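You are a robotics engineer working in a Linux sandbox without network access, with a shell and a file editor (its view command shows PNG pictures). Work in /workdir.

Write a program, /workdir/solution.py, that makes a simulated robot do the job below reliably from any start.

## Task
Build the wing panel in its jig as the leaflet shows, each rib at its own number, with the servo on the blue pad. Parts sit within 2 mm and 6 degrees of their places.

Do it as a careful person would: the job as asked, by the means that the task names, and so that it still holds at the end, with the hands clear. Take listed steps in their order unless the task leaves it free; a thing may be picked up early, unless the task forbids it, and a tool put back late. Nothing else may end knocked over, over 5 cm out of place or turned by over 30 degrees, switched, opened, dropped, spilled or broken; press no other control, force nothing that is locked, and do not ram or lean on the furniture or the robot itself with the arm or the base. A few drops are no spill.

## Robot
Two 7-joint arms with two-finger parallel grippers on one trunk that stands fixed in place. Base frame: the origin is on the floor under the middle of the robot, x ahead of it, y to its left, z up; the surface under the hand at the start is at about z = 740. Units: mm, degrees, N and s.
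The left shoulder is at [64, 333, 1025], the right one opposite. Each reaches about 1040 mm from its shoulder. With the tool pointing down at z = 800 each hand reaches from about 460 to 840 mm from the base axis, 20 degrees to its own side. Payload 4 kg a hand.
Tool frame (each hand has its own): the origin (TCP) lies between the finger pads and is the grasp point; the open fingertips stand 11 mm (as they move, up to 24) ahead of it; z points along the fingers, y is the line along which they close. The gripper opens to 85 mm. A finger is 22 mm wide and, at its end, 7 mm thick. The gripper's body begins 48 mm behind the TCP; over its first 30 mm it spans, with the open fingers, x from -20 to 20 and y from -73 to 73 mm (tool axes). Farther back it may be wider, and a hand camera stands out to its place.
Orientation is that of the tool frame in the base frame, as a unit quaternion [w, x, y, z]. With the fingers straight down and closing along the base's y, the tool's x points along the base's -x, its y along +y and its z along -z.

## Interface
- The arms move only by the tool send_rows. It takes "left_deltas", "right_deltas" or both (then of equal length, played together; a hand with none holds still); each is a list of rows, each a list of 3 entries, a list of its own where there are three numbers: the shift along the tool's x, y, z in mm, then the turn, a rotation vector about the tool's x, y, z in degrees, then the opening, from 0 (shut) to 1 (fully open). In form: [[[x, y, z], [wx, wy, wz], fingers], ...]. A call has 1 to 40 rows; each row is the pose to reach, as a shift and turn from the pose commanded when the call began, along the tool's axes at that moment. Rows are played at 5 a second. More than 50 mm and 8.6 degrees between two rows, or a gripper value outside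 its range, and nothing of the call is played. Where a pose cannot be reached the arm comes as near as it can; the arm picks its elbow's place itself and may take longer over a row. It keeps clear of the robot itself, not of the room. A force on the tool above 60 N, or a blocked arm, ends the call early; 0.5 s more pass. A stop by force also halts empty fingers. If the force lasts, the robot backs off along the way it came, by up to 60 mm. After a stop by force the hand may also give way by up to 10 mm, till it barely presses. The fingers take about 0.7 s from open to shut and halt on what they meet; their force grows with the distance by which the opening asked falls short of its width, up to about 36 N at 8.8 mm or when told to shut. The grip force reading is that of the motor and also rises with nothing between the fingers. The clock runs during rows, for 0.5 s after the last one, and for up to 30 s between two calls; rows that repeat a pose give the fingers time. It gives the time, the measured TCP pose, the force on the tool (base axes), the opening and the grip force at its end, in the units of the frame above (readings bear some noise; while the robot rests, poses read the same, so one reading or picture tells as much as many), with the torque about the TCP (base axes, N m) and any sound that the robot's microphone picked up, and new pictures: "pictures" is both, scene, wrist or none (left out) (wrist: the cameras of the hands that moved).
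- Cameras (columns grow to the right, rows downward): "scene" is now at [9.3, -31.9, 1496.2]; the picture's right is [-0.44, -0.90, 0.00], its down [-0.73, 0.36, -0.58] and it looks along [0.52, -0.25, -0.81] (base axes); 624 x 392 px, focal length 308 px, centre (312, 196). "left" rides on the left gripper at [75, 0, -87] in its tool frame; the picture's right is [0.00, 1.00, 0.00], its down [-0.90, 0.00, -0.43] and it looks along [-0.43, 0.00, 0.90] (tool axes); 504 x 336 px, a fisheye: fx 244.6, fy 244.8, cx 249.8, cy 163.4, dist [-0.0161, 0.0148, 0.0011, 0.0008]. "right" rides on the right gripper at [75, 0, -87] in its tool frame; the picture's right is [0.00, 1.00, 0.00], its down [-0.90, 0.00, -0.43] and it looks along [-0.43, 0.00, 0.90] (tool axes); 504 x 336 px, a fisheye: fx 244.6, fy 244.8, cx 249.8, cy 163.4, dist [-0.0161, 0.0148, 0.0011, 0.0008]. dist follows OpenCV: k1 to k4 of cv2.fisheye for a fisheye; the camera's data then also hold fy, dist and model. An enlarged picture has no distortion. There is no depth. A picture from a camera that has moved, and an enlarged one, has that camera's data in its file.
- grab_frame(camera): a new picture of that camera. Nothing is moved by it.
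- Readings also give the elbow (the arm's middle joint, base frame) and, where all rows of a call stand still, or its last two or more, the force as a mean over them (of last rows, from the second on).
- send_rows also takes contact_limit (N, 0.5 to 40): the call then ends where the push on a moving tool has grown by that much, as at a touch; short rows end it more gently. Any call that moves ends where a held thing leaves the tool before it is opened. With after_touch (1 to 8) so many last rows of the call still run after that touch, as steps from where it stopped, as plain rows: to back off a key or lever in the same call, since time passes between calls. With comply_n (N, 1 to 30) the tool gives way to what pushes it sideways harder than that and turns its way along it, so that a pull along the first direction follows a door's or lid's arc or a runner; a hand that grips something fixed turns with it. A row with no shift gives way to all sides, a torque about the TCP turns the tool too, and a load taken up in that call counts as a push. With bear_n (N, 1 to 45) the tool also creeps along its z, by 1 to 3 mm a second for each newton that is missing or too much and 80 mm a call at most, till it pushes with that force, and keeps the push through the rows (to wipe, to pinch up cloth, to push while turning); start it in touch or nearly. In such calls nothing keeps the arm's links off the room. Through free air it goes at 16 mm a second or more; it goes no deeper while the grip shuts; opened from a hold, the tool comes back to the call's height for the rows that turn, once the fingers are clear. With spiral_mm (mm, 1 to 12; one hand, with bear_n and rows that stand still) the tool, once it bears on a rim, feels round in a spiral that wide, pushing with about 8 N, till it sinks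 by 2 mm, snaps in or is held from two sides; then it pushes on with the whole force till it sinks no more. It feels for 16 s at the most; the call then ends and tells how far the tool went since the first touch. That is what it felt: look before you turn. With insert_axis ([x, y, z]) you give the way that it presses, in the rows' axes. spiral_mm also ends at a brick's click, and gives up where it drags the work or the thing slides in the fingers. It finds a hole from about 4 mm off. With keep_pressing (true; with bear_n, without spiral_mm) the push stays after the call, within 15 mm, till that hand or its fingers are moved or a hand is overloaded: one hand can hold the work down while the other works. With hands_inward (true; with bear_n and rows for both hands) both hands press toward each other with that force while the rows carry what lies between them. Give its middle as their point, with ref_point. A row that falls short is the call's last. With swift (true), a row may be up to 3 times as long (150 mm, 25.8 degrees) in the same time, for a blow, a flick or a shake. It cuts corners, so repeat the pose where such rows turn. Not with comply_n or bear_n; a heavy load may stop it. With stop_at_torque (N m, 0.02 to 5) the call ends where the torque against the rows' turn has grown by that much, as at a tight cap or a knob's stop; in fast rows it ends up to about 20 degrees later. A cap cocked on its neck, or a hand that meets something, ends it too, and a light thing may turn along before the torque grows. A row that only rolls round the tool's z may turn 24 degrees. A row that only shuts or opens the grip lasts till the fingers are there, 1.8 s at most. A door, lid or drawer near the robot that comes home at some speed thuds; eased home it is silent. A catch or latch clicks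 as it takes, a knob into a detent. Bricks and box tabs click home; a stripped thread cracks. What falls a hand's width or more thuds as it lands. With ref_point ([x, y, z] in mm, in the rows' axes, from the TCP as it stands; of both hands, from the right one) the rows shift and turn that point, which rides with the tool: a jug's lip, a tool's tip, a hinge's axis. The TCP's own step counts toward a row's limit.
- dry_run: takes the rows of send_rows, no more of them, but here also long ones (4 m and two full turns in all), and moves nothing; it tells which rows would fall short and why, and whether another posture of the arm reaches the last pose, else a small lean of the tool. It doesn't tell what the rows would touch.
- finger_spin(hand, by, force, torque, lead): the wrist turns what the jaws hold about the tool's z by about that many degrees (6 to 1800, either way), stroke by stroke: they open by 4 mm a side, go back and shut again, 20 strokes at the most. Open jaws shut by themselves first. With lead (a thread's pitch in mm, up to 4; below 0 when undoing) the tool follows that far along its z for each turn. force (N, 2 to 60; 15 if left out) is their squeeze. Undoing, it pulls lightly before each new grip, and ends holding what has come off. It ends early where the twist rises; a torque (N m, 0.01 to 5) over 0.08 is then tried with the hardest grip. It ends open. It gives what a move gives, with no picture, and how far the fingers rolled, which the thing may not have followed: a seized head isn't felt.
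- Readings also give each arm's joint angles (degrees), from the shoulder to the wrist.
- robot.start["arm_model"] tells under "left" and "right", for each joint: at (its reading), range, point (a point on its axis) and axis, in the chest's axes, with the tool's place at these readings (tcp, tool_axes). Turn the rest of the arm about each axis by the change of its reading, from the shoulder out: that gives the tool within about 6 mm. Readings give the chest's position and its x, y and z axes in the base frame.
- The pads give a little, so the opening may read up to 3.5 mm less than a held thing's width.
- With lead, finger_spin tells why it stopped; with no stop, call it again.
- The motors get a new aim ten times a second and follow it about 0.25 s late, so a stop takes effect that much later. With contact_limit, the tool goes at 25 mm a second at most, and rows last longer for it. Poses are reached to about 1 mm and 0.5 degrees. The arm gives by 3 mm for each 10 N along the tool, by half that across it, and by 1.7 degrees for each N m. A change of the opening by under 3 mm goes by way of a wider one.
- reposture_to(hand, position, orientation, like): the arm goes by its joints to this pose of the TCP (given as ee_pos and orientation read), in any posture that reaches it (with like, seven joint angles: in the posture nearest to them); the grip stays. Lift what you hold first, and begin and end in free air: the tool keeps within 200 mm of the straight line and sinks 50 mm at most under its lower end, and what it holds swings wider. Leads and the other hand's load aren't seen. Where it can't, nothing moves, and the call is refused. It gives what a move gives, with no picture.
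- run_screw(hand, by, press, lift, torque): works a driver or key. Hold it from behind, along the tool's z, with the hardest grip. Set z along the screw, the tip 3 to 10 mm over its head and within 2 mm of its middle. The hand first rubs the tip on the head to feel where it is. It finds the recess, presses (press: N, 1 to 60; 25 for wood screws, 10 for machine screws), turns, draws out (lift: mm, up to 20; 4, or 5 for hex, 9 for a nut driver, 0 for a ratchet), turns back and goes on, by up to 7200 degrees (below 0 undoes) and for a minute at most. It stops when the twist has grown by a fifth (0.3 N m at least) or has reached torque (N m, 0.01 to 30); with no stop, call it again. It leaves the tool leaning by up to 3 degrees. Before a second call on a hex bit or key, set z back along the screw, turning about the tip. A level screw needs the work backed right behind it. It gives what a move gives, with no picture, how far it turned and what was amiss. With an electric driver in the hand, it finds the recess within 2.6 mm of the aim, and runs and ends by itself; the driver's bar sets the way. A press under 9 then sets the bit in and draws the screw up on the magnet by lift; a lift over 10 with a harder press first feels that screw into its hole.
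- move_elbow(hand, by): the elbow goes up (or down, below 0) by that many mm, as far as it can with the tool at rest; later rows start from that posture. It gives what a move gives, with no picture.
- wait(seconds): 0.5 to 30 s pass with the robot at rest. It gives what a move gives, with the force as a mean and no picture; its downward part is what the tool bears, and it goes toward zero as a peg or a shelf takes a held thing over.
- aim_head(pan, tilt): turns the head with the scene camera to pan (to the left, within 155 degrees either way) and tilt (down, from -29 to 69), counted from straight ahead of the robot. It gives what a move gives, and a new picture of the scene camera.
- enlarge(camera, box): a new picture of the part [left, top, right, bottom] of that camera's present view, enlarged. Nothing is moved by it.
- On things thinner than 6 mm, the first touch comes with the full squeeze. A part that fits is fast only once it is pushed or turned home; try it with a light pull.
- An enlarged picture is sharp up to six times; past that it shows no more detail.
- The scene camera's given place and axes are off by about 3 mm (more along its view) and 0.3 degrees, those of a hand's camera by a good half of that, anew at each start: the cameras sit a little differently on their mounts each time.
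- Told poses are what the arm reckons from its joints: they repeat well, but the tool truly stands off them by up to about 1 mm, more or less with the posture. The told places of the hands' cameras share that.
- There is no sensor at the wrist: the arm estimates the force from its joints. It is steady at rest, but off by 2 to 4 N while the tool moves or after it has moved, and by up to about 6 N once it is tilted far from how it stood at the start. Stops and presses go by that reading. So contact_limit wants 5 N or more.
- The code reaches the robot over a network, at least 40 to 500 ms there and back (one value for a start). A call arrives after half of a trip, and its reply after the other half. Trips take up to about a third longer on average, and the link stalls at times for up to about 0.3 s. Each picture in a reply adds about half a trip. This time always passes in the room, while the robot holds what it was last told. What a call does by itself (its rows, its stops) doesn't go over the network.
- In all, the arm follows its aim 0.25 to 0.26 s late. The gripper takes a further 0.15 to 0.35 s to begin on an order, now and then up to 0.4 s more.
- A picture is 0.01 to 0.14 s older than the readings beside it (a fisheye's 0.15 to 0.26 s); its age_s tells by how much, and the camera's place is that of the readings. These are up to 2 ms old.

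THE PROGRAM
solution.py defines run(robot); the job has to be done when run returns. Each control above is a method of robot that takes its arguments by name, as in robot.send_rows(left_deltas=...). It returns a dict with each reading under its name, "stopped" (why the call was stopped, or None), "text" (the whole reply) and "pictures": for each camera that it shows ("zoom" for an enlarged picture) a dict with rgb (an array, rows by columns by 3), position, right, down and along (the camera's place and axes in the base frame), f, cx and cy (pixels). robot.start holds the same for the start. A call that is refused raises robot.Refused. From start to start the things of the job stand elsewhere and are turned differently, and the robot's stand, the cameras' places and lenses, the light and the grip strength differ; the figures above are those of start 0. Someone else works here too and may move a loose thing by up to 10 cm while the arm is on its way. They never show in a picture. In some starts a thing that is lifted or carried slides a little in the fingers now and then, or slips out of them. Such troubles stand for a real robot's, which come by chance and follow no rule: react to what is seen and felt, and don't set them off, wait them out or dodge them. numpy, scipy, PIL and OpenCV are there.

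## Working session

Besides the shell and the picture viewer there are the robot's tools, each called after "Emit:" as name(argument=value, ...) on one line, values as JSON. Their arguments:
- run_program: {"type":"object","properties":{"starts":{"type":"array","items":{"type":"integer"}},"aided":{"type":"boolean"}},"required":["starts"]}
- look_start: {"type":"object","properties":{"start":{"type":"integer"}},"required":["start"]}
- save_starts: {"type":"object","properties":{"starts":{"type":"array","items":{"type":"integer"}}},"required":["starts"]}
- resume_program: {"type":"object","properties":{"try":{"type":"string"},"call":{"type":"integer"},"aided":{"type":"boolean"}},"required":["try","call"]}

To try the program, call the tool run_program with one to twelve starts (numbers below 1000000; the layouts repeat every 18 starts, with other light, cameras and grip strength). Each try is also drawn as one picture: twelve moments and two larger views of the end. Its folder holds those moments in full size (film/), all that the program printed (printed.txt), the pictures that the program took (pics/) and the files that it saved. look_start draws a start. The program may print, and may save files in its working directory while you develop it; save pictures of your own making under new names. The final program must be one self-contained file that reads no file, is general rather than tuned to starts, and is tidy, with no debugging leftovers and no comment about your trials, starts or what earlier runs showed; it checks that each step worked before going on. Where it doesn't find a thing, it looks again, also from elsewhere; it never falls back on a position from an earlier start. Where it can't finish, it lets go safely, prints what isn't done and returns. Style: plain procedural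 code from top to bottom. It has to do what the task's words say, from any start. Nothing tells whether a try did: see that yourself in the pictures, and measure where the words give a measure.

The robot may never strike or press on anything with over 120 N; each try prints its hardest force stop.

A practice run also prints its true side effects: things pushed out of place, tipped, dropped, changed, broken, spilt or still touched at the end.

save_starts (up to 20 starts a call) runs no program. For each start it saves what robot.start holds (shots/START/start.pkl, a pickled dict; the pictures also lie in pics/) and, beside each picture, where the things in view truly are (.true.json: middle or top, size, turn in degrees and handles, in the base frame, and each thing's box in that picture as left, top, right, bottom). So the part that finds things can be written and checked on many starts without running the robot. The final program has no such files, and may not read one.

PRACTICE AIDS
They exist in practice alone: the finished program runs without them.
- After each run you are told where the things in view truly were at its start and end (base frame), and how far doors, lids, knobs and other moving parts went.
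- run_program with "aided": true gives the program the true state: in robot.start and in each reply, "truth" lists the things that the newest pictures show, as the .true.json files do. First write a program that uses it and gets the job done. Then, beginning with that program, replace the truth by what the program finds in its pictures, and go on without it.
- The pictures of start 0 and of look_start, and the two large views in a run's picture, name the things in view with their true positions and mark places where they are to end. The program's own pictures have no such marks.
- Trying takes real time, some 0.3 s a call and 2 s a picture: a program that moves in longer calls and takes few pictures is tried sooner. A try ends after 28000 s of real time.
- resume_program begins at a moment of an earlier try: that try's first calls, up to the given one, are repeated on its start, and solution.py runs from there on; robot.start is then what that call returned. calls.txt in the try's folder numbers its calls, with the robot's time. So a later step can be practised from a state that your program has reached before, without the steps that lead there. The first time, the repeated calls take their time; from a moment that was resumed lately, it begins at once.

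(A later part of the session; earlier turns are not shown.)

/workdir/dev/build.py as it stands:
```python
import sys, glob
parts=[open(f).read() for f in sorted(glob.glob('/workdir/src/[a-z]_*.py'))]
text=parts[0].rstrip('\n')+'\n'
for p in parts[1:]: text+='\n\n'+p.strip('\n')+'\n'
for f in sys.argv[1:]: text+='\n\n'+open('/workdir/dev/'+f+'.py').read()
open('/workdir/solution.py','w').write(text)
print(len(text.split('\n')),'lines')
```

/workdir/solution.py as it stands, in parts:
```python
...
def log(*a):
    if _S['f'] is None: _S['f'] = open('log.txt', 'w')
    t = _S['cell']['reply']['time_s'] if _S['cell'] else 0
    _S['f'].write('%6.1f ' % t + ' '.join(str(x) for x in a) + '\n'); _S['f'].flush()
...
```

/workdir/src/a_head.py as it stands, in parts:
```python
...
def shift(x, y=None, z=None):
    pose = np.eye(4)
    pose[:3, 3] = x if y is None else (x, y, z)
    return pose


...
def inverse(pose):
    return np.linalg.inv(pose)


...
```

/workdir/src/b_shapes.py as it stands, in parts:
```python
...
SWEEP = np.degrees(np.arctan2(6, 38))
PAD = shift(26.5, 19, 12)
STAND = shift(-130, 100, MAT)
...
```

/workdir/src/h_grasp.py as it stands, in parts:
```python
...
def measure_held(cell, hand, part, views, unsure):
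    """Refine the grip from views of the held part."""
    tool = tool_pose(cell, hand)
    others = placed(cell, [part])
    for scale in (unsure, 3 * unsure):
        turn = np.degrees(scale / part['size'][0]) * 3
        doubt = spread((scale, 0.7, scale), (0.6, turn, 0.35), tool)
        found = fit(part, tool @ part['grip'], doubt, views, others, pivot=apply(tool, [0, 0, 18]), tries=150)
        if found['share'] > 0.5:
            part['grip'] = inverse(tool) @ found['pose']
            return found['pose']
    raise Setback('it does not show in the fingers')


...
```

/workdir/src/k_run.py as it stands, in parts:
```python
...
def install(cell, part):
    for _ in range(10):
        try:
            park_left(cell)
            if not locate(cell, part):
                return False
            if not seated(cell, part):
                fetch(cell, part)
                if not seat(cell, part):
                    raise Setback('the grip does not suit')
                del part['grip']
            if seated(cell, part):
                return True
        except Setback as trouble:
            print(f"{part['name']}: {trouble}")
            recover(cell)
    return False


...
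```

View /workdir/v/m.png

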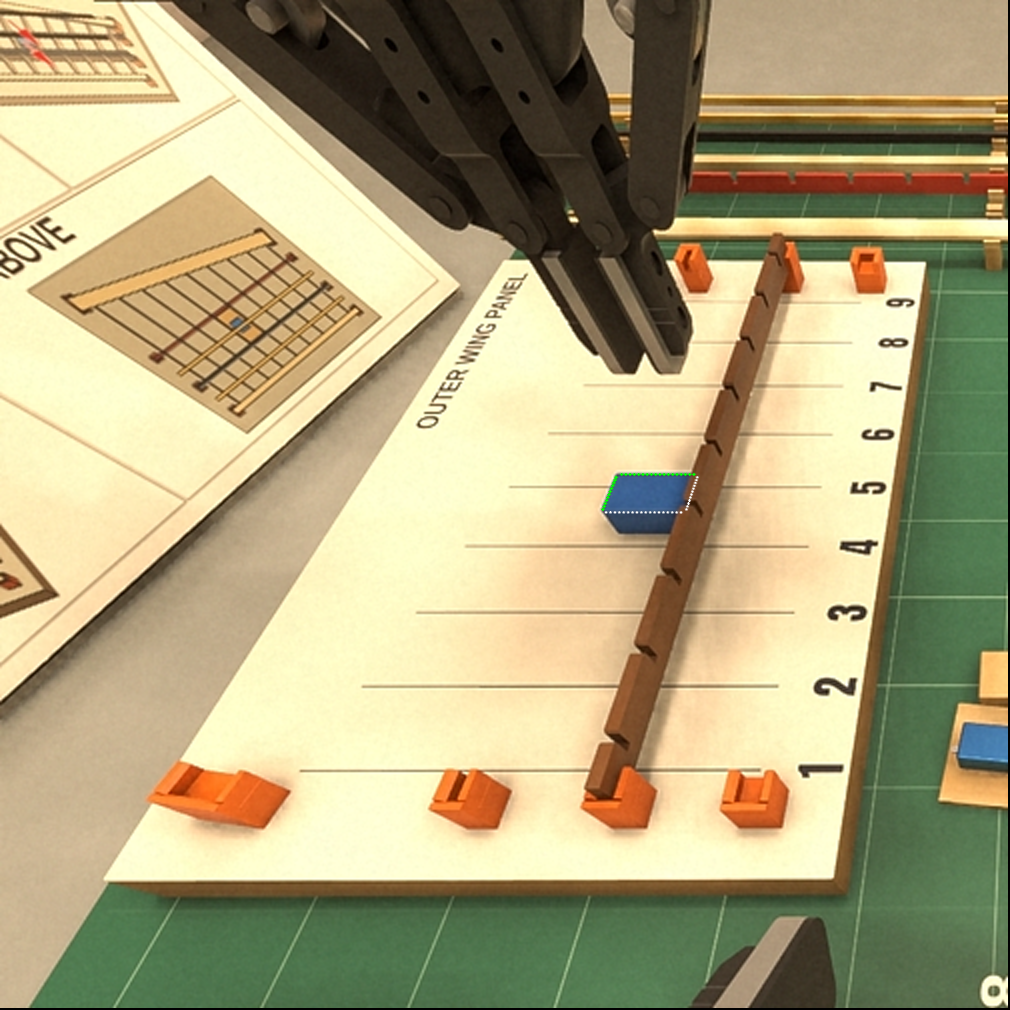

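```bash
cd /workdir; python3 - <<'E'
import re
def sub(f,a,b):
    s=open(f).read(); assert a in s,(f,a); open(f,'w').write(s.replace(a,b))
sub('src/b_shapes.py','PAD = shift(26.5, 19, 12)','PAD = shift(26.5, 19, 13)')
sub('src/h_grasp.py',"""        if found['share'] > 0.5:
            part['grip'] = inverse(tool) @ found['pose']
            return found['pose']
""","""        if found['count'] < 25:
            return tool @ part['grip']
        if found['share'] > 0.5:
            part['grip'] = inverse(tool) @ found['pose']
            return found['pose']
""")
sub('src/k_run.py','for _ in range(10):','for _ in range(5):')
E
cat > dev/sub.py <<'E'
def sub(f,a,b):
    f='/workdir/src/'+f; s=open(f).read(); assert s.count(a)==1,(f,s.count(a),a); open(f,'w').write(s.replace(a,b))
E
python3 dev/build.py tail; rm -rf runs/013_start3/pics
```

```text
1510 lines
```

Emit:
run_program(starts=[0,1,2,4,6,7,10,12,13,17])

```text
start 0: the program ran to its end; ended at 1157 s after 597 calls; force stops 0; side effects: none; picture: runs/014_start0/film.png
truly, at the start (base frame, mm): leading edge strip middle [540.0, -512.0, 765.0], turned -180.0 degrees; dark comb spar middle [540.0, -543.0, 767.0], turned 180.0 degrees; red comb spar middle [540.0, -572.0, 765.0], turned 180.0 degrees; trailing edge strip middle [540.0, -608.0, 763.0], turned -180.0 degrees; carbon spar middle [540.0, -644.0, 763.0], turned 180.0 degrees; spruce stringer middle [540.0, -673.0, 763.0], turned 180.0 degrees; spruce stringer middle [540.0, -702.0, 763.0], turned 180.0 degrees; wing rib middle [622.0, 25.0, 767.0], turned -90.0 degrees; wing rib middle [622.0, 105.0, 767.0], turned -90.0 degrees; wing rib middle [622.0, -15.0, 767.0], turned -90.0 degrees; wing rib middle [622.0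, 65.0, 767.0], turned -90.0 degrees; wing rib middle [438.0, 85.0, 767.0], turned -90.0 degrees; wing rib middle [438.0, 5.0, 767.0], turned -90.0 degrees; wing rib middle [438.0, 125.0, 767.0], turned -90.0 degrees; wing rib middle [438.0, -35.0, 767.0], turned -90.0 degrees; wing rib middle [438.0, 45.0, 767.0], turned -90.0 degrees
truly, at the end (base frame, mm): leading edge strip middle [474.0, -280.0, 781.0], turned -90.0 degrees; dark comb spar middle [521.0, -280.0, 783.0], turned 90.0 degrees; red comb spar middle [573.0, -280.0, 781.0], turned 90.0 degrees; trailing edge strip middle [635.0, -280.0, 779.0], turned -99.0 degrees; carbon spar middle [521.0, -279.0, 795.0], turned -90.0 degrees; spruce stringer middle [498.0, -279.0, 793.0], turned -90.0 degrees; spruce stringer middle [545.0, -280.0, 795.0], turned -90.0 degrees; wing rib middle [563.0, -128.0, 787.0], turned -90.0 degrees; wing rib middle [560.0, -165.0, 787.0], turned -90.0 degrees; wing rib middle [557.0, -203.0, 787.0], turned -90.0 degrees; wing rib middle [554.0, -241.0, 787.0], turned -90.0 degrees; wing rib middle [552.0, -279.0, 787.0], turned -90.0 degrees; wing rib middle [549.0, -317.0, 787.0], turned -90.0 degrees; wing rib middle [546.0, -355.0, 787.0], turned -90.0 degrees; wing rib middle [543.0, -394.0, 787.0], turned -90.0 degrees; wing rib middle [540.0, -431.0, 787.0], turned -90.0 degrees
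red comb: it slipped out of the fingers

start 1: the program ran to its end; ended at 1303 s after 795 calls; force stops 0; side effects: none; picture: runs/014_start1/film.png
truly, at the start (base frame, mm): leading edge strip middle [540.0, -562.0, 765.0], turned -180.0 degrees; dark comb spar middle [344.0, -496.0, 747.0], turned 89.0 degrees; red comb spar middle [540.0, -622.0, 765.0], turned -180.0 degrees; trailing edge strip middle [540.0, -658.0, 763.0], turned -180.0 degrees; carbon spar middle [503.0, -696.0, 751.0], turned 5.0 degrees; spruce stringer middle [650.0, -827.0, 742.0], turned 178.0 degrees; spruce stringer middle [540.0, -752.0, 763.0], turned -180.0 degrees; wing rib middle [622.0, -25.0, 767.0], turned -90.0 degrees; wing rib middle [622.0, 55.0, 767.0], turned -90.0 degrees; wing rib middle [622.0, -65.0, 767.0], turned -90.0 degrees; wing rib middle [622.0, 15.0, 767.0], turned -90.0 degrees; wing rib middle [438.0, 35.0, 767.0], turned -90.0 degrees; wing rib middle [438.0, -45.0, 767.0], turned -90.0 degrees; wing rib middle [438.0, 75.0, 767.0], turned -90.0 degrees; wing rib middle [438.0, -85.0, 767.0], turned -90.0 degrees; wing rib middle [438.0, -5.0, 767.0], turned -90.0 degrees
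truly, at the end (base frame, mm): leading edge strip middle [474.0, -330.0, 781.0], turned -90.0 degrees; dark comb spar middle [520.0, -329.0, 783.0], turned -90.0 degrees; red comb spar middle [572.0, -330.0, 781.0], turned 90.0 degrees; trailing edge strip middle [634.0, -330.0, 779.0], turned -99.0 degrees; carbon spar middle [463.0, -320.0, 791.0], turned 72.0 degrees; spruce stringer middle [523.0, -789.0, 742.0], turned 0.0 degrees; spruce stringer middle [540.0, -752.0, 763.0], turned -180.0 degrees; wing rib middle [563.0, -178.0, 787.0], turned -90.0 degrees; wing rib middle [560.0, -215.0, 787.0], turned -90.0 degrees; wing rib middle [558.0, -253.0, 787.0], turned -90.0 degrees; wing rib middle [555.0, -291.0, 787.0], turned -90.0 degrees; wing rib middle [551.0, -329.0, 787.0], turned -90.0 degrees; wing rib middle [548.0, -368.0, 787.0], turned -90.0 degrees; wing rib middle [545.0, -405.0, 787.0], turned -90.0 degrees; wing rib middle [542.0, -443.0, 787.0], turned -91.0 degrees; wing rib middle [434.0, -472.0, 780.0], turned -109.0 degrees
dark comb: it has moved
front stringer: it slipped out of the fingers
front stringer: it does not go in
front stringer: the fingers met something
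front stringer: the fingers met something
front stringer: the fingers met something
Not done: front stringer

start 2: the program ran to its end; ended at 1302 s after 728 calls; force stops 0; side effects: none; picture: runs/014_start2/film.png
truly, at the start (base frame, mm): leading edge strip middle [540.0, -562.0, 765.0], turned -180.0 degrees; dark comb spar middle [540.0, -593.0, 767.0], turned -180.0 degrees; red comb spar middle [540.0, -622.0, 765.0], turned -180.0 degrees; trailing edge strip middle [540.0, -658.0, 763.0], turned -180.0 degrees; carbon spar middle [540.0, -694.0, 763.0], turned -180.0 degrees; spruce stringer middle [569.0, -856.0, 742.0], turned 1.0 degrees; spruce stringer middle [540.0, -752.0, 763.0], turned -180.0 degrees; wing rib middle [622.0, -25.0, 767.0], turned -90.0 degrees; wing rib middle [622.0, 55.0, 767.0], turned -90.0 degrees; wing rib middle [622.0, -65.0, 767.0], turned -90.0 degrees; wing rib middle [622.0, 15.0, 767.0], turned -90.0 degrees; wing rib middle [438.0, 35.0, 767.0], turned -90.0 degrees; wing rib middle [438.0, -45.0, 767.0], turned -90.0 degrees; wing rib middle [438.0, 75.0, 767.0], turned -90.0 degrees; wing rib middle [438.0, -85.0, 767.0], turned -90.0 degrees; wing rib middle [438.0, -5.0, 767.0], turned -90.0 degrees
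truly, at the end (base frame, mm): leading edge strip middle [474.0, -330.0, 781.0], turned -90.0 degrees; dark comb spar middle [520.0, -329.0, 783.0], turned 90.0 degrees; red comb spar middle [572.0, -329.0, 781.0], turned 90.0 degrees; trailing edge strip middle [635.0, -330.0, 779.0], turned -99.0 degrees; carbon spar middle [521.0, -329.0, 795.0], turned -90.0 degrees; spruce stringer middle [497.0, -330.0, 793.0], turned 90.0 degrees; spruce stringer middle [545.0, -329.0, 795.0], turned -90.0 degrees; wing rib middle [563.0, -177.0, 787.0], turned -90.0 degrees; wing rib middle [560.0, -215.0, 787.0], turned -90.0 degrees; wing rib middle [557.0, -253.0, 787.0], turned -90.0 degrees; wing rib middle [554.0, -291.0, 787.0], turned -90.0 degrees; wing rib middle [551.0, -329.0, 787.0], turned -90.0 degrees; wing rib middle [549.0, -367.0, 787.0], turned -90.0 degrees; wing rib middle [546.0, -405.0, 787.0], turned -90.0 degrees; wing rib middle [543.0, -443.0, 787.0], turned -90.0 degrees; wing rib middle [540.0, -481.0, 787.0], turned -90.0 degrees
rib 3: it slipped out of the fingers
rib 4: it slipped out of the fingers
rib 8: it slipped out of the fingers

start 4: the program ran to its end; ended at 1277 s after 808 calls; force stops 0; side effects: none; picture: runs/014_start4/film.png
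truly, at the start (base frame, mm): leading edge strip middle [490.0, -512.0, 765.0], turned -180.0 degrees; dark comb spar middle [490.0, -543.0, 767.0], turned -180.0 degrees; red comb spar middle [490.0, -572.0, 765.0], turned -180.0 degrees; trailing edge strip middle [490.0, -608.0, 763.0], turned -180.0 degrees; carbon spar middle [549.0, -733.0, 750.0], turned -16.0 degrees; spruce stringer middle [490.0, -673.0, 763.0], turned -180.0 degrees; spruce stringer middle [544.0, -748.0, 748.0], turned -20.0 degrees; wing rib middle [572.0, 25.0, 767.0], turned -90.0 degrees; wing rib middle [572.0, 105.0, 767.0], turned -90.0 degrees; wing rib middle [572.0, -15.0, 767.0], turned -90.0 degrees; wing rib middle [572.0, 65.0, 767.0], turned -90.0 degrees; wing rib middle [388.0, 85.0, 767.0], turned -90.0 degrees; wing rib middle [388.0, 5.0, 767.0], turned -90.0 degrees; wing rib middle [388.0, 125.0, 767.0], turned -90.0 degrees; wing rib middle [388.0, -35.0, 767.0], turned -90.0 degrees; wing rib middle [388.0, 45.0, 767.0], turned -90.0 degrees
truly, at the end (base frame, mm): leading edge strip middle [447.0, -302.0, 781.0], turned -91.0 degrees; dark comb spar middle [494.0, -303.0, 783.0], turned 89.0 degrees; red comb spar middle [546.0, -304.0, 781.0], turned -91.0 degrees; trailing edge strip middle [608.0, -305.0, 779.0], turned -100.0 degrees; carbon spar middle [471.0, -279.0, 795.0], turned 89.0 degrees; spruce stringer middle [493.0, -679.0, 763.0], turned 180.0 degrees; spruce stringer middle [547.0, -753.0, 748.0], turned -18.0 degrees; wing rib middle [541.0, -152.0, 787.0], turned -91.0 degrees; wing rib middle [537.0, -190.0, 787.0], turned -92.0 degrees; wing rib middle [533.0, -228.0, 787.0], turned -91.0 degrees; wing rib middle [529.0, -266.0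, 787.0], turned -91.0 degrees; wing rib middle [525.0, -304.0, 787.0], turned -91.0 degrees; wing rib middle [521.0, -341.0, 787.0], turned -91.0 degrees; wing rib middle [517.0, -379.0, 787.0], turned -91.0 degrees; wing rib middle [513.0, -417.0, 787.0], turned -91.0 degrees; wing rib middle [509.0, -455.0, 787.0], turned -91.0 degrees
red comb: it does not go in
carbon spar: it does not go in
carbon spar: the fingers missed
carbon spar: the fingers missed
carbon spar: the fingers missed
Not done: carbon spar

start 6: the program ran to its end; ended at 1033 s after 638 calls; force stops 0; side effects: none; picture: runs/014_start6/film.png
truly, at the start (base frame, mm): leading edge strip middle [640.0, -512.0, 765.0], turned -180.0 degrees; dark comb spar middle [640.0, -543.0, 767.0], turned -180.0 degrees; red comb spar middle [640.0, -572.0, 765.0], turned -180.0 degrees; trailing edge strip middle [640.0, -608.0, 763.0], turned -180.0 degrees; carbon spar middle [640.0, -644.0, 763.0], turned -180.0 degrees; spruce stringer middle [640.0, -673.0, 763.0], turned -180.0 degrees; spruce stringer middle [669.0, -780.0, 747.0], turned 157.0 degrees; wing rib middle [722.0, 25.0, 767.0], turned -90.0 degrees; wing rib middle [722.0, 105.0, 767.0], turned -90.0 degrees; wing rib middle [722.0, -15.0, 767.0], turned -90.0 degrees; wing rib middle [722.0, 65.0, 767.0], turned -90.0 degrees; wing rib middle [538.0, 85.0, 767.0], turned -90.0 degrees; wing rib middle [538.0, 5.0, 767.0], turned -90.0 degrees; wing rib middle [538.0, 125.0, 767.0], turned -90.0 degrees; wing rib middle [538.0, -35.0, 767.0], turned -90.0 degrees; wing rib middle [538.0, 45.0, 767.0], turned -90.0 degrees
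truly, at the end (base frame, mm): leading edge strip middle [574.0, -280.0, 781.0], turned -90.0 degrees; dark comb spar middle [621.0, -279.0, 783.0], turned 90.0 degrees; red comb spar middle [673.0, -279.0, 781.0], turned 90.0 degrees; trailing edge strip middle [735.0, -279.0, 779.0], turned -99.0 degrees; carbon spar middle [620.0, -279.0, 795.0], turned -90.0 degrees; spruce stringer middle [598.0, -279.0, 793.0], turned -90.0 degrees; spruce stringer middle [645.0, -279.0, 795.0], turned -90.0 degrees; wing rib middle [664.0, -127.0, 787.0], turned -90.0 degrees; wing rib middle [661.0, -165.0, 787.0], turned -90.0 degrees; wing rib middle [658.0, -203.0, 787.0], turned -90.0 degrees; wing rib middle [655.0, -241.0, 787.0], turned -90.0 degrees; wing rib middle [652.0, -279.0, 787.0], turned -90.0 degrees; wing rib middle [649.0, -317.0, 787.0], turned -90.0 degrees; wing rib middle [646.0, -355.0, 787.0], turned -90.0 degrees; wing rib middle [642.0, -393.0, 787.0], turned -90.0 degrees; wing rib middle [639.0, -431.0, 787.0], turned -90.0 degrees

start 7: the program ran to its end; ended at 1178 s after 659 calls; force stops 0; side effects: none; picture: runs/014_start7/film.png
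truly, at the start (base frame, mm): leading edge strip middle [590.0, -562.0, 765.0], turned -180.0 degrees; dark comb spar middle [590.0, -593.0, 767.0], turned 180.0 degrees; red comb spar middle [590.0, -622.0, 765.0], turned 180.0 degrees; trailing edge strip middle [630.0, -830.0, 742.0], turned -12.0 degrees; carbon spar middle [590.0, -694.0, 763.0], turned 180.0 degrees; spruce stringer middle [590.0, -723.0, 763.0], turned 180.0 degrees; spruce stringer middle [590.0, -752.0, 763.0], turned 180.0 degrees; wing rib middle [672.0, -25.0, 767.0], turned -90.0 degrees; wing rib middle [672.0, 55.0, 767.0], turned -90.0 degrees; wing rib middle [672.0, -65.0, 767.0], turned -90.0 degrees; wing rib middle [672.0, 15.0, 767.0], turned -90.0 degrees; wing rib middle [488.0, 35.0, 767.0], turned -90.0 degrees; wing rib middle [488.0, -45.0, 767.0], turned -90.0 degrees; wing rib middle [488.0, 75.0, 767.0], turned -90.0 degrees; wing rib middle [488.0, -85.0, 767.0], turned -90.0 degrees; wing rib middle [488.0, -5.0, 767.0], turned -90.0 degrees
truly, at the end (base frame, mm): leading edge strip middle [524.0, -330.0, 781.0], turned -90.0 degrees; dark comb spar middle [570.0, -330.0, 783.0], turned 90.0 degrees; red comb spar middle [622.0, -330.0, 781.0], turned 90.0 degrees; trailing edge strip middle [613.0, -802.0, 741.0], turned 0.0 degrees; carbon spar middle [590.0, -694.0, 763.0], turned -180.0 degrees; spruce stringer middle [590.0, -723.0, 763.0], turned -180.0 degrees; spruce stringer middle [590.0, -752.0, 763.0], turned -180.0 degrees; wing rib middle [672.0, -25.0, 767.0], turned -90.0 degrees; wing rib middle [672.0, 55.0, 767.0], turned -90.0 degrees; wing rib middle [672.0, -65.0, 767.0], turned -90.0 degrees; wing rib middle [672.0, 15.0, 767.0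], turned -90.0 degrees; wing rib middle [488.0, 35.0, 767.0], turned -90.0 degrees; wing rib middle [488.0, -45.0, 767.0], turned -90.0 degrees; wing rib middle [488.0, 75.0, 767.0], turned -90.0 degrees; wing rib middle [488.0, -85.0, 767.0], turned -90.0 degrees; wing rib middle [488.0, -5.0, 767.0], turned -90.0 degrees
red comb: it does not go in
red comb: it does not go in
red comb: it does not go in
red comb: it does not go in
trailing edge: the grip does not suit
trailing edge: the fingers missed
trailing edge: the fingers missed
trailing edge: the grip does not suit
trailing edge: the grip does not suit
Not done: trailing edge

start 10: the program ran to its end; ended at 1290 s after 663 calls; force stops 0; side effects: none; picture: runs/014_start10/film.png
truly, at the start (base frame, mm): leading edge strip middle [540.0, -512.0, 765.0], turned -180.0 degrees; dark comb spar middle [540.0, -543.0, 767.0], turned -180.0 degrees; red comb spar middle [540.0, -572.0, 765.0], turned -180.0 degrees; trailing edge strip middle [540.0, -608.0, 763.0], turned -180.0 degrees; carbon spar middle [540.0, -644.0, 763.0], turned -180.0 degrees; spruce stringer middle [540.0, -673.0, 763.0], turned -180.0 degrees; spruce stringer middle [579.0, -724.0, 750.0], turned 164.0 degrees; wing rib middle [622.0, 25.0, 767.0], turned -90.0 degrees; wing rib middle [622.0, 105.0, 767.0], turned -90.0 degrees; wing rib middle [622.0, -15.0, 767.0], turned -90.0 degrees; wing rib middle [622.0, 65.0, 767.0], turned -90.0 degrees; wing rib middle [438.0, 85.0, 767.0], turned -90.0 degrees; wing rib middle [438.0, 5.0, 767.0], turned -90.0 degrees; wing rib middle [438.0, 125.0, 767.0], turned -90.0 degrees; wing rib middle [438.0, -35.0, 767.0], turned -90.0 degrees; wing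 rib middle [438.0, 45.0, 767.0], turned -90.0 degrees
truly, at the end (base frame, mm): leading edge strip middle [474.0, -280.0, 781.0], turned -90.0 degrees; dark comb spar middle [521.0, -279.0, 783.0], turned 90.0 degrees; red comb spar middle [573.0, -279.0, 781.0], turned 90.0 degrees; trailing edge strip middle [635.0, -279.0, 779.0], turned -99.0 degrees; carbon spar middle [520.0, -280.0, 795.0], turned -90.0 degrees; spruce stringer middle [497.0, -280.0, 793.0], turned -90.0 degrees; spruce stringer middle [579.0, -724.0, 750.0], turned 170.0 degrees; wing rib middle [563.0, -127.0, 787.0], turned -90.0 degrees; wing rib middle [560.0, -165.0, 787.0], turned -90.0 degrees; wing rib middle [557.0, -203.0, 787.0], turned -90.0 degrees; wing rib middle [554.0, -241.0, 787.0], turned -90.0 degrees; wing rib middle [551.0, -279.0, 787.0], turned -90.0 degrees; wing rib middle [548.0, -317.0, 787.0], turned -90.0 degrees; wing rib middle [545.0, -355.0, 787.0], turned -90.0 degrees; wing rib middle [542.0, -393.0, 787.0], turned -90.0 degrees; wing rib middle [539.0, -431.0, 787.0], turned -90.0 degrees
rear stringer: the fingers met something
rear stringer: the fingers met something
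rear stringer: the fingers missed
rear stringer: the fingers missed
rear stringer: the fingers missed
Not done: rear stringer

start 12: the program ran to its end; ended at 313 s after 163 calls; force stops 0; side effects: none; picture: runs/014_start12/film.png
truly, at the start (base frame, mm): leading edge strip middle [440.0, -562.0, 765.0], turned -180.0 degrees; dark comb spar middle [440.0, -593.0, 767.0], turned 180.0 degrees; red comb spar middle [441.0, -847.0, 744.0], turned 169.0 degrees; trailing edge strip middle [440.0, -658.0, 763.0], turned -180.0 degrees; carbon spar middle [440.0, -694.0, 763.0], turned 180.0 degrees; spruce stringer middle [440.0, -723.0, 763.0], turned 180.0 degrees; spruce stringer middle [440.0, -752.0, 763.0], turned 180.0 degrees; wing rib middle [522.0, -25.0, 767.0], turned -90.0 degrees; wing rib middle [522.0, 55.0, 767.0], turned -90.0 degrees; wing rib middle [522.0, -65.0, 767.0], turned -90.0 degrees; wing rib middle [522.0, 15.0, 767.0], turned -90.0 degrees; wing rib middle [338.0, 35.0, 767.0], turned -90.0 degrees; wing rib middle [338.0, -45.0, 767.0], turned -90.0 degrees; wing rib middle [338.0, 75.0, 767.0], turned -90.0 degrees; wing rib middle [338.0, -85.0, 767.0], turned -90.0 degrees; wing rib middle [338.0, -5.0, 767.0], turned -90.0 degrees
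truly, at the end (base frame, mm): leading edge strip middle [440.0, -562.0, 765.0], turned -180.0 degrees; dark comb spar middle [420.0, -330.0, 783.0], turned 90.0 degrees; red comb spar middle [441.0, -847.0, 744.0], turned 169.0 degrees; trailing edge strip middle [440.0, -658.0, 763.0], turned -180.0 degrees; carbon spar middle [440.0, -694.0, 763.0], turned -180.0 degrees; spruce stringer middle [440.0, -723.0, 763.0], turned -180.0 degrees; spruce stringer middle [440.0, -752.0, 763.0], turned -180.0 degrees; wing rib middle [522.0, -25.0, 767.0], turned -90.0 degrees; wing rib middle [522.0, 55.0, 767.0], turned -90.0 degrees; wing rib middle [522.0, -65.0, 767.0], turned -90.0 degrees; wing rib middle [522.0, 15.0, 767.0], turned -90.0 degrees; wing rib middle [338.0, 35.0, 767.0], turned -90.0 degrees; wing rib middle [338.0, -45.0, 767.0], turned -90.0 degrees; wing rib middle [338.0, 75.0, 767.0], turned -90.0 degrees; wing rib middle [338.0, -85.0, 767.0], turned -90.0 degrees; wing rib middle [338.0, -5.0, 767.0], turned -90.0 degrees
red comb: it has moved
red comb: it has moved
red comb: there is no room for the fingers
red comb: there is no room for the fingers
red comb: there is no room for the fingers
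Not done: red comb

start 13: the program ran to its end; ended at 1221 s after 600 calls; force stops 0; side effects: none; picture: runs/014_start13/film.png
truly, at the start (base frame, mm): leading edge strip middle [540.0, -612.0, 765.0], turned -180.0 degrees; dark comb spar middle [540.0, -643.0, 767.0], turned 180.0 degrees; red comb spar middle [540.0, -672.0, 765.0], turned 180.0 degrees; trailing edge strip middle [540.0, -708.0, 763.0], turned -180.0 degrees; carbon spar middle [540.0, -744.0, 763.0], turned 180.0 degrees; spruce stringer middle [540.0, -773.0, 763.0], turned 180.0 degrees; spruce stringer middle [573.0, -880.0, 742.0], turned 4.0 degrees; wing rib middle [622.0, -75.0, 767.0], turned -90.0 degrees; wing rib middle [622.0, 5.0, 767.0], turned -90.0 degrees; wing rib middle [622.0, -115.0, 767.0], turned -90.0 degrees; wing rib middle [622.0, -35.0, 767.0], turned -90.0 degrees; wing rib middle [438.0, -15.0, 767.0], turned -90.0 degrees; wing rib middle [438.0, -95.0, 767.0], turned -90.0 degrees; wing rib middle [438.0, 25.0, 767.0], turned -90.0 degrees; wing rib middle [438.0, -135.0, 767.0], turned -90.0 degrees; wing rib middle [438.0, -55.0, 767.0], turned -90.0 degrees
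truly, at the end (base frame, mm): leading edge strip middle [474.0, -380.0, 781.0], turned -90.0 degrees; dark comb spar middle [520.0, -380.0, 783.0], turned 90.0 degrees; red comb spar middle [572.0, -380.0, 781.0], turned 90.0 degrees; trailing edge strip middle [635.0, -380.0, 779.0], turned -99.0 degrees; carbon spar middle [520.0, -379.0, 795.0], turned -90.0 degrees; spruce stringer middle [497.0, -379.0, 793.0], turned 90.0 degrees; spruce stringer middle [544.0, -380.0, 795.0], turned 90.0 degrees; wing rib middle [563.0, -228.0, 787.0], turned -90.0 degrees; wing rib middle [560.0, -266.0, 787.0], turned -90.0 degrees; wing rib middle [557.0, -304.0, 787.0], turned -90.0 degrees; wing rib middle [554.0, -342.0, 787.0], turned -90.0 degrees; wing rib middle [551.0, -380.0, 787.0], turned -90.0 degrees; wing rib middle [548.0, -418.0, 787.0], turned -90.0 degrees; wing rib middle [545.0, -456.0, 787.0], turned -90.0 degrees; wing rib middle [542.0, -494.0, 787.0], turned -90.0 degrees; wing rib middle [539.0, -532.0, 787.0], turned -90.0 degrees

start 17: the program ran to its end; ended at 1009 s after 614 calls; force stops 0; side effects: none; picture: runs/014_start17/film.png
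truly, at the start (base frame, mm): leading edge strip middle [540.0, -512.0, 765.0], turned -180.0 degrees; dark comb spar middle [540.0, -543.0, 767.0], turned -180.0 degrees; red comb spar middle [540.0, -572.0, 765.0], turned -180.0 degrees; trailing edge strip middle [540.0, -608.0, 763.0], turned -180.0 degrees; carbon spar middle [631.0, -669.0, 751.0], turned 10.0 degrees; spruce stringer middle [544.0, -821.0, 742.0], turned -22.0 degrees; spruce stringer middle [540.0, -702.0, 763.0], turned -180.0 degrees; wing rib middle [622.0, 25.0, 767.0], turned -90.0 degrees; wing rib middle [622.0, 105.0, 767.0], turned -90.0 degrees; wing rib middle [622.0, -15.0, 767.0], turned -90.0 degrees; wing rib middle [622.0, 65.0, 767.0], turned -90.0 degrees; wing rib middle [438.0, 85.0, 767.0], turned -90.0 degrees; wing rib middle [438.0, 5.0, 767.0], turned -90.0 degrees; wing rib middle [438.0, 125.0, 767.0], turned -90.0 degrees; wing rib middle [438.0, -35.0, 767.0], turned -90.0 degrees; wing rib middle [438.0, 45.0, 767.0], turned -90.0 degrees
truly, at the end (base frame, mm): leading edge strip middle [474.0, -280.0, 781.0], turned -90.0 degrees; dark comb spar middle [521.0, -279.0, 783.0], turned 90.0 degrees; red comb spar middle [573.0, -279.0, 781.0], turned 90.0 degrees; trailing edge strip middle [635.0, -280.0, 779.0], turned -99.0 degrees; carbon spar middle [521.0, -279.0, 795.0], turned 90.0 degrees; spruce stringer middle [498.0, -280.0, 793.0], turned 90.0 degrees; spruce stringer middle [545.0, -280.0, 795.0], turned 90.0 degrees; wing rib middle [564.0, -127.0, 787.0], turned -90.0 degrees; wing rib middle [561.0, -165.0, 787.0], turned -90.0 degrees; wing rib middle [558.0, -203.0, 787.0], turned -90.0 degrees; wing rib middle [555.0, -241.0, 787.0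], turned -90.0 degrees; wing rib middle [552.0, -279.0, 787.0], turned -90.0 degrees; wing rib middle [549.0, -317.0, 787.0], turned -90.0 degrees; wing rib middle [546.0, -355.0, 787.0], turned -90.0 degrees; wing rib middle [543.0, -393.0, 787.0], turned -90.0 degrees; wing rib middle [540.0, -432.0, 787.0], turned -90.0 degrees
```

```bash
cd /workdir; cat > dev/lg.sh <<'E'
#!/bin/bash
# lg.sh RUN from to [all]
if [ -z "$4" ]; then awk -v a=$2 -v b=$3 '$1>=a && $1<=b' /workdir/runs/$1/log.txt | grep -v -E '^ *[0-9.]+ +(\.|view|anchor) ' | sed -e 's/  */ /g' -e 's/np\.//' | cut -c1-150
else awk -v a=$2 -v b=$3 '$1>=a && $1<=b' /workdir/runs/$1/log.txt | sed -e 's/  */ /g' -e 's/np\.//' -e 's/(right hand): the force on the tool changed by as mu/TOUCH/' | cut -c1-170; fi
E
chmod +x dev/lg.sh; for s in 0 1 2 4 6 7 10 12 13 17; do echo $s $(stat -c %y runs/014_start$s/solution.py | cut -c12-19) $(stat -c %y runs/014_start$s/log.txt | cut -c12-19) $(grep JIG runs/014_start$s/log.txt) 'LOWER false:' $(grep 'LOWER.*False' runs/014_start$s/log.txt | awk '{print $3,$4}' | sort | uniq -c | tr -s ' \n' ' '); done; grep -n anchor runs/014_start4/log.txt | grep -v '0.00 0' | head -5; grep -E "=====|SETBACK" runs/014_start4/log.txt | tr -s ' ' | tr '\n' ';'
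```

```text
0 19:19:12 19:50:56 44.0 JIG [ 519.93 -279.72 766.68] [-0.04 0.03 -0.11] mount [0.05 1.65 0.03] LOWER false: 1 dark comb
1 19:19:42 19:55:28 38.9 JIG [ 520.09 -330.01 766.81] [-0.03 -0.05 0.17] mount [-1.62 0.18 5.12] LOWER false: 6 front stringer 1 red comb 1 rib 5
2 19:19:46 19:54:50 40.5 JIG [ 519.97 -329.19 767.09] [-0.02 0.01 0.05] mount [ 1.68 -0.8 -2.37] LOWER false: 2 dark comb 1 leading edge
4 19:20:15 19:56:53 39.1 JIG [ 469.85 -279.8 766.8 ] [-0.06 -0.05 -0.01] mount [1.27 0.56 0.39] LOWER false: 6 carbon spar 9 red comb
6 19:20:14 19:49:47 39.8 JIG [ 619.92 -279.39 766.23] [ 0.02 -0.05 0.14] mount [ 1.04 -0.91 2.99] LOWER false: 1 leading edge 1 rib 2 1 servo False
7 19:19:42 19:52:21 41.4 JIG [ 569.9 -329.6 766.89] [-0.04 -0.02 -0.06] mount [-1.48 -1.03 0.59] LOWER false: 1 leading edge 25 red comb
10 19:19:11 19:52:33 43.5 JIG [ 519.86 -280.04 766.91] [-0.01 -0.04 0.09] mount [ 0.87 0.04 -1.89] LOWER false: 1 servo False
12 19:19:13 19:26:58 38.0 JIG [ 420.18 -329.8 766.98] [-0.02 0.03 0. ] mount [ 1.47 1.23 -1.37] LOWER false:
13 19:19:44 19:51:52 45.0 JIG [ 519.76 -380.23 766.49] [-0.02 0.01 -0.11] mount [-0.21 2.42 -0.86] LOWER false:
17 19:19:14 19:48:17 39.7 JIG [ 520. -280.02 766.9 ] [0. 0.01 0.17] mount [-0.48 -0.35 -0.28] LOWER false: 1 carbon spar 1 rear stringer
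51:  68.7    anchor 0.57 154
66: 102.4    anchor 0.60 94
100: 154.4    anchor 0.59 108
103: 158.3    anchor 0.51 151
121: 175.8    anchor 0.53 98
 249.2 ===== dark comb; 291.1 ===== red comb; 375.2 SETBACK in seat it does not go in; 464.1 ===== leading edge; 511.7 ===== trailing edge; 557.0 ===== rib 1; 603.9 ===== rib 2; 649.6 ===== rib 3; 695.1 ===== rib 4; 741.5 ===== rib 5; 789.9 ===== rib 6; 838.7 ===== rib 7; 886.6 ===== rib 8; 935.9 ===== rib 9; 983.4 ===== servo;1034.0 ===== carbon spar;1131.8 SETBACK in seat it does not go in;1140.4 SETBACK in haul it ran into something;1233.2 SETBACK in take the fingers missed;1253.2 SETBACK in take the fingers missed;1273.4 SETBACK in take the fingers missed;
```

```bash
cd /workdir; dev/lg.sh 014_start4 60 250 | grep -v "confirm rib\|True 0.[78]"; echo; dev/lg.sh 014_start4 291 345; echo; dev/lg.sh 014_start4 1034 1145 | head -50
```

```text
 76.5 confirm dark comb True 0.68 801 [ 20. -261.4 0.9] y-0.0 p-0.2 r5
 76.5 match ['red comb'] 14 -> red comb 0.74 0.74 [ 19.9 -290.8 -0.2] y179.9 p0.2 r-175
 102.4 match ['red comb'] 1 -> red comb 0.68 0.68 [ 19.5 -290.7 -0.8] y-179.9 p-0.1 r2
 102.4 SEARCHED red comb True [ 19.5 -290.7 -0.8] y-179.9 p-0.1 r2
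 102.4 SEARCH servo
 128.3 match ['servo'] 1 -> servo 0.76 0.76 [-109.7 97. -6.5] y0.2 p-15.2 r0
 139.7 match ['servo'] 1 -> servo 0.72 0.72 [-109.4 96.7 -6.7] y-0.1 p-19.2 r-0
 139.7 SEARCHED servo True [-109.4 96.7 -6.7] y-0.1 p-19.2 r-0
 139.7 SEARCH carbon spar
 162.2 confirm dark comb True 0.64 685 [ 19.7 -263.4 3.2] y0.1 p-0.2 r1
 162.2 confirm red comb True 0.63 811 [ 20.1 -288.9 -3.4] y-179.9 p0.2 r-9
 162.2 confirm trailing edge True 0.68 660 [ 20.3 -327.4 -1.7] y0.0 p-0.0 r-7
 162.2 match ['carbon spar'] 4 -> carbon spar 0.63 0.66 [ 76.9 -451.1 -19.4] y163.5 p1.7 r-3
 175.8 match ['carbon spar'] 1 -> carbon spar 0.66 0.66 [ 77.7 -451.5 -15.8] y163.4 p2.4 r57
 175.8 SEARCHED carbon spar True [ 77.7 -451.5 -15.8] y163.4 p2.4 r57
 175.8 SEARCH front stringer
 198.7 confirm red comb True 0.67 684 [ 19.7 -292.3 1.3] y-179.9 p0.1 r-3
 198.7 confirm trailing edge True 0.69 662 [ 20.5 -327.8 -1.7] y0.0 p-0.0 r-3
 198.7 confirm carbon spar True 0.65 670 [ 79.5 -451.7 -17.2] y163.6 p2.4 r69
 198.7 match ['front stringer'] 4 -> front stringer 0.70 0.70 [ 39.4 -454.9 -17.3] y160.5 p1.7 r-4
 213.2 match ['front stringer', 'rear stringer'] 1 -> front stringer 0.64 0.64 [ 39.2 -455.9 -16. ] y160.4 p2.0 r48
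 213.2 SEARCHED front stringer True [ 39.2 -455.9 -16. ] y160.4 p2.0 r48
 213.2 SEARCH rear stringer
 236.2 confirm red comb True 0.69 587 [ 20.2 -292.4 1.6] y-180.0 p-0.3 r-4
 236.2 confirm carbon spar True 0.65 666 [ 79.9 -452. -16.6] y163.7 p2.8 r77
 236.2 match ['rear stringer'] 3 -> rear stringer 0.77 0.77 [ 16.6 -392.2 -0.1] y0.1 p0.0 r54
 249.2 match ['rear stringer'] 1 -> rear stringer 0.67 0.67 [ 19.1 -392.6 -0.8] y-0.0 p-0.1 r-34
 249.2 SEARCHED rear stringer True [ 19.1 -392.6 -0.8] y-0.0 p-0.1 r-34
 249.2 ===== dark comb

 291.1 confirm dark comb True 0.78 360 [ 0.5 0.4 16.2] y-89.9 p-0.1 r0
 291.1 SEAT dark comb True [ 0.54 0.39 -0.31 0.11 -0.2 0.08] True
 291.1 INSTALLED dark comb True
 291.1 ===== red comb
 302.8 confirm red comb True 0.68 446 [ 20.1 -291.6 -0.2] y-179.9 p-0.0 r-0
 302.8 grasp red comb ('cost 0.5 open 15.0 w 3.0', False_, array([-9.5, 0. , -5.6]), 'h0 s0')
 324.1 held r 0.73 208 err [ 0.78 -0.76 23.26 -0.1 0.12 0.02] tip [-8.9 0.5 -4.8]
 326.5 held r 0.78 185 err [ 0.04 -0.07 10.59 -0.29 -0.15 0.02] tip [-8.6 0.4 -5.5]
 328.3 held r 0.79 186 err [ 0.15 0.08 9.51 -0.33 -0.37 0.01] tip [-8.9 0.5 -5.1]
 332.0 held r 0.79 178 err [ 0.42 -0.2 0.44 -0.31 -0.22 -0.05] tip [-8.8 0.3 -5. ]
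 332.0 LOWER red comb False
 335.3 held r 0.77 195 err [-0.45 0.33 9.44 -0.23 0.07 -0.07] tip [-8.8 0.3 -5. ]
 337.2 held r 0.77 194 err [-0.33 0.33 9.6 0.18 -0.49 -0.07] tip [-8.6 0.3 -5. ]
 339.0 held r 0.76 205 err [ 0.16 0.16 9.79 0.42 0.03 -0.08] tip [-8.9 0.4 -4.9]
 342.6 held r 0.80 179 err [ 0.36 -0.15 0.33 -0.33 0.01 -0.06] tip [-8.8 0.4 -4.9]
 342.6 LOWER red comb False

1034.0 confirm servo True 0.78 73 [27.3 19.8 18.4] y89.8 p-0.6 r-0
1034.0 SEAT servo True [ 0.83 0.8 -0.63 -0.63 -0.02 -0.17] True
1034.0 INSTALLED servo True
1034.0 ===== carbon spar
1052.5 confirm carbon spar True 0.75 356 [ 78. -452.9 -16.9] y163.8 p2.6 r77
1052.5 grasp carbon spar ('cost 10.3 open 18.0 w 5.0', True_, array([-170.8, 1.5, -0. ]), 'h-16 s21')
1084.5 held r 0.78 79 err [ 0.34 0.83 16.02 0.95 0.14 0.07] tip [-170.5 0.2 0.3]
1086.6 held r 0.70 73 err [ 0.21 -0.22 8.62 -0.12 0.18 0.11] tip [-170.5 0.2 0.3]
1089.9 held r 0.64 72 err [ 1.49 0.34 1.1 -0.35 0.11 0.14] tip [-170.5 0.3 0.2]
1089.9 LOWER carbon spar False
1093.4 held r 0.68 72 err [-0.12 -0.1 7.96 0.1 0.02 0.24] tip [-170.4 0.4 0.1]
1096.7 held r 0.71 68 err [ 0.41 0.04 0.7 -0.26 0.06 0.08] tip [-170.4 0.6 0. ]
1096.7 LOWER carbon spar False
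1099.9 held r 0.68 73 err [ 0.21 0.37 8.32 -0.18 0.12 0.05] tip [-170.3 0.6 0.1]
1103.4 held r 0.63 72 err [ 1.29 0.52 0.86 -0.26 -0.44 0.11] tip [-170.5 0.3 0.1]
1103.4 LOWER carbon spar False
1106.7 held r 0.73 73 err [ 0.18 -0.67 8.17 -0.07 0.19 0.15] tip [-170.4 0.4 0. ]
1108.5 held r 0.70 73 err [ 0.25 -0.69 8.06 -0.04 0.1 0.18] tip [-170.4 0.4 0. ]
1110.2 held r 0.72 73 err [ 0.18 -0.65 8.1 -0.05 0.12 0.17] tip [-170.4 0.4 0. ]
1113.0 held r 0.73 73 err [-1.66 0.43 6.72 -0.6 0.23 -0.29] tip [-170.4 0.1 0.1]
1113.0 LOWER carbon spar False
1116.3 held r 0.74 72 err [ 0.79 -0.65 8.36 -0.12 0.07 0.26] tip [-170.5 0.4 -0.2]
1119.7 held r 0.64 73 err [ 0.81 -0.39 1.59 -0.41 -0.37 0.18] tip [-170.6 0.1 -0.2]
1119.7 LOWER carbon spar False
1122.9 held r 0.75 73 err [-1.25 0.12 7.55 0.25 0.51 -0.26] tip [-170.5 0.1 -0.1]
1124.7 held r 0.74 72 err [-1.19 0.16 8.17 -0.01 0.12 -0.25] tip [-170.4 0.2 -0.2]
1126.5 held r 0.68 72 err [-1.28 0.19 8.25 -0.04 0.14 -0.26] tip [-170.4 0.2 -0.2]
1129.8 held r 0.64 70 err [ 0.92 0.42 1.23 -0.2 0.09 0.2 ] tip [-170.5 0. -0.1]
1129.8 LOWER carbon spar False
1131.8 SETBACK in seat it does not go in
1140.4 SETBACK in haul it ran into something
1140.4 SEARCH carbon spar
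```

```bash
cd /workdir; dev/lg.sh 014_start4 1126 1150 all | grep -v view
```

```text
1126.5 . r 3 [ -0.3 160.7 58.9] h90 s25 res [-0.1 -0.3 -0.4 -0. 0.1 -0.2] F [0.5, -0.3, -1.3] gap 4.8 
1126.5 held r 0.68 72 err [-1.28 0.19 8.25 -0.04 0.14 -0.26] tip [-170.4 0.2 -0.2]
1129.8 . r 10 [ -0.3 160.7 44.8] h90 s25 res [ 0.7 0.1 6. -0.1 0.1 0.2] F [0.5, -1.3, 1.6] gap 4.8 row 10 TOUCH
1129.8 held r 0.64 70 err [ 0.92 0.42 1.23 -0.2 0.09 0.2 ] tip [-170.5 0. -0.1]
1129.8 LOWER carbon spar False
1131.8 . r 4 [ 0.3 160.9 56.1] h90 s25 res [-0.6 0.1 -1.2 -0.1 -0. -0. ] F [0.0, -0.5, -1.3] gap 4.8 
1131.8 SETBACK in seat it does not go in
1135.8 . l 17 [-49.7 759.5 314. ] h-90 s50 res [ 0.9 -0.4 -0.9 -0.1 -0. -0.3] F [-0.8, -0.5, 2.2] gap 85.3 
1137.4 . r 3 [ 0.1 160.9 67.2] h90 s25 res [-0.5 -0.2 -0.6 -0.1 -0. -0. ] F [1.7, -0.4, -0.3] gap 4.8 
1140.4 . r 22 [ 64. -409.3 -46.6] h-59 s18 res [ 57.8 403.7 80.5 31.1 -28.8 67.8] F [2.0, -6.3, 0.0] gap 5.1 row 12 (right hand): the arm was blocked (hand on something
1140.4 SETBACK in haul it ran into something
1140.4 SEARCH carbon spar
1141.8 . r 4 [121.8 -5.8 94.9] h17 s31 res [-0.6 3.9 1.8 0.6 -0. 0.4] F [0.9, -1.2, -1.5] gap 5.1 
1147.2 . r 22 [-38.9 -63.7 139.1] h150 s10 res [-0.7 0.6 -0.5 0.1 0.1 -0.1] F [1.3, -0.5, -0.4] gap 85.3 
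1148.2 . r 2 [-38.9 -63.7 139.1] h150 s10 res [-0.4 0.6 -0.5 0.1 -0. -0.1] F [1.6, -1.2, -0.8] gap 85.3 
1148.2 anchor 0.23 246
```

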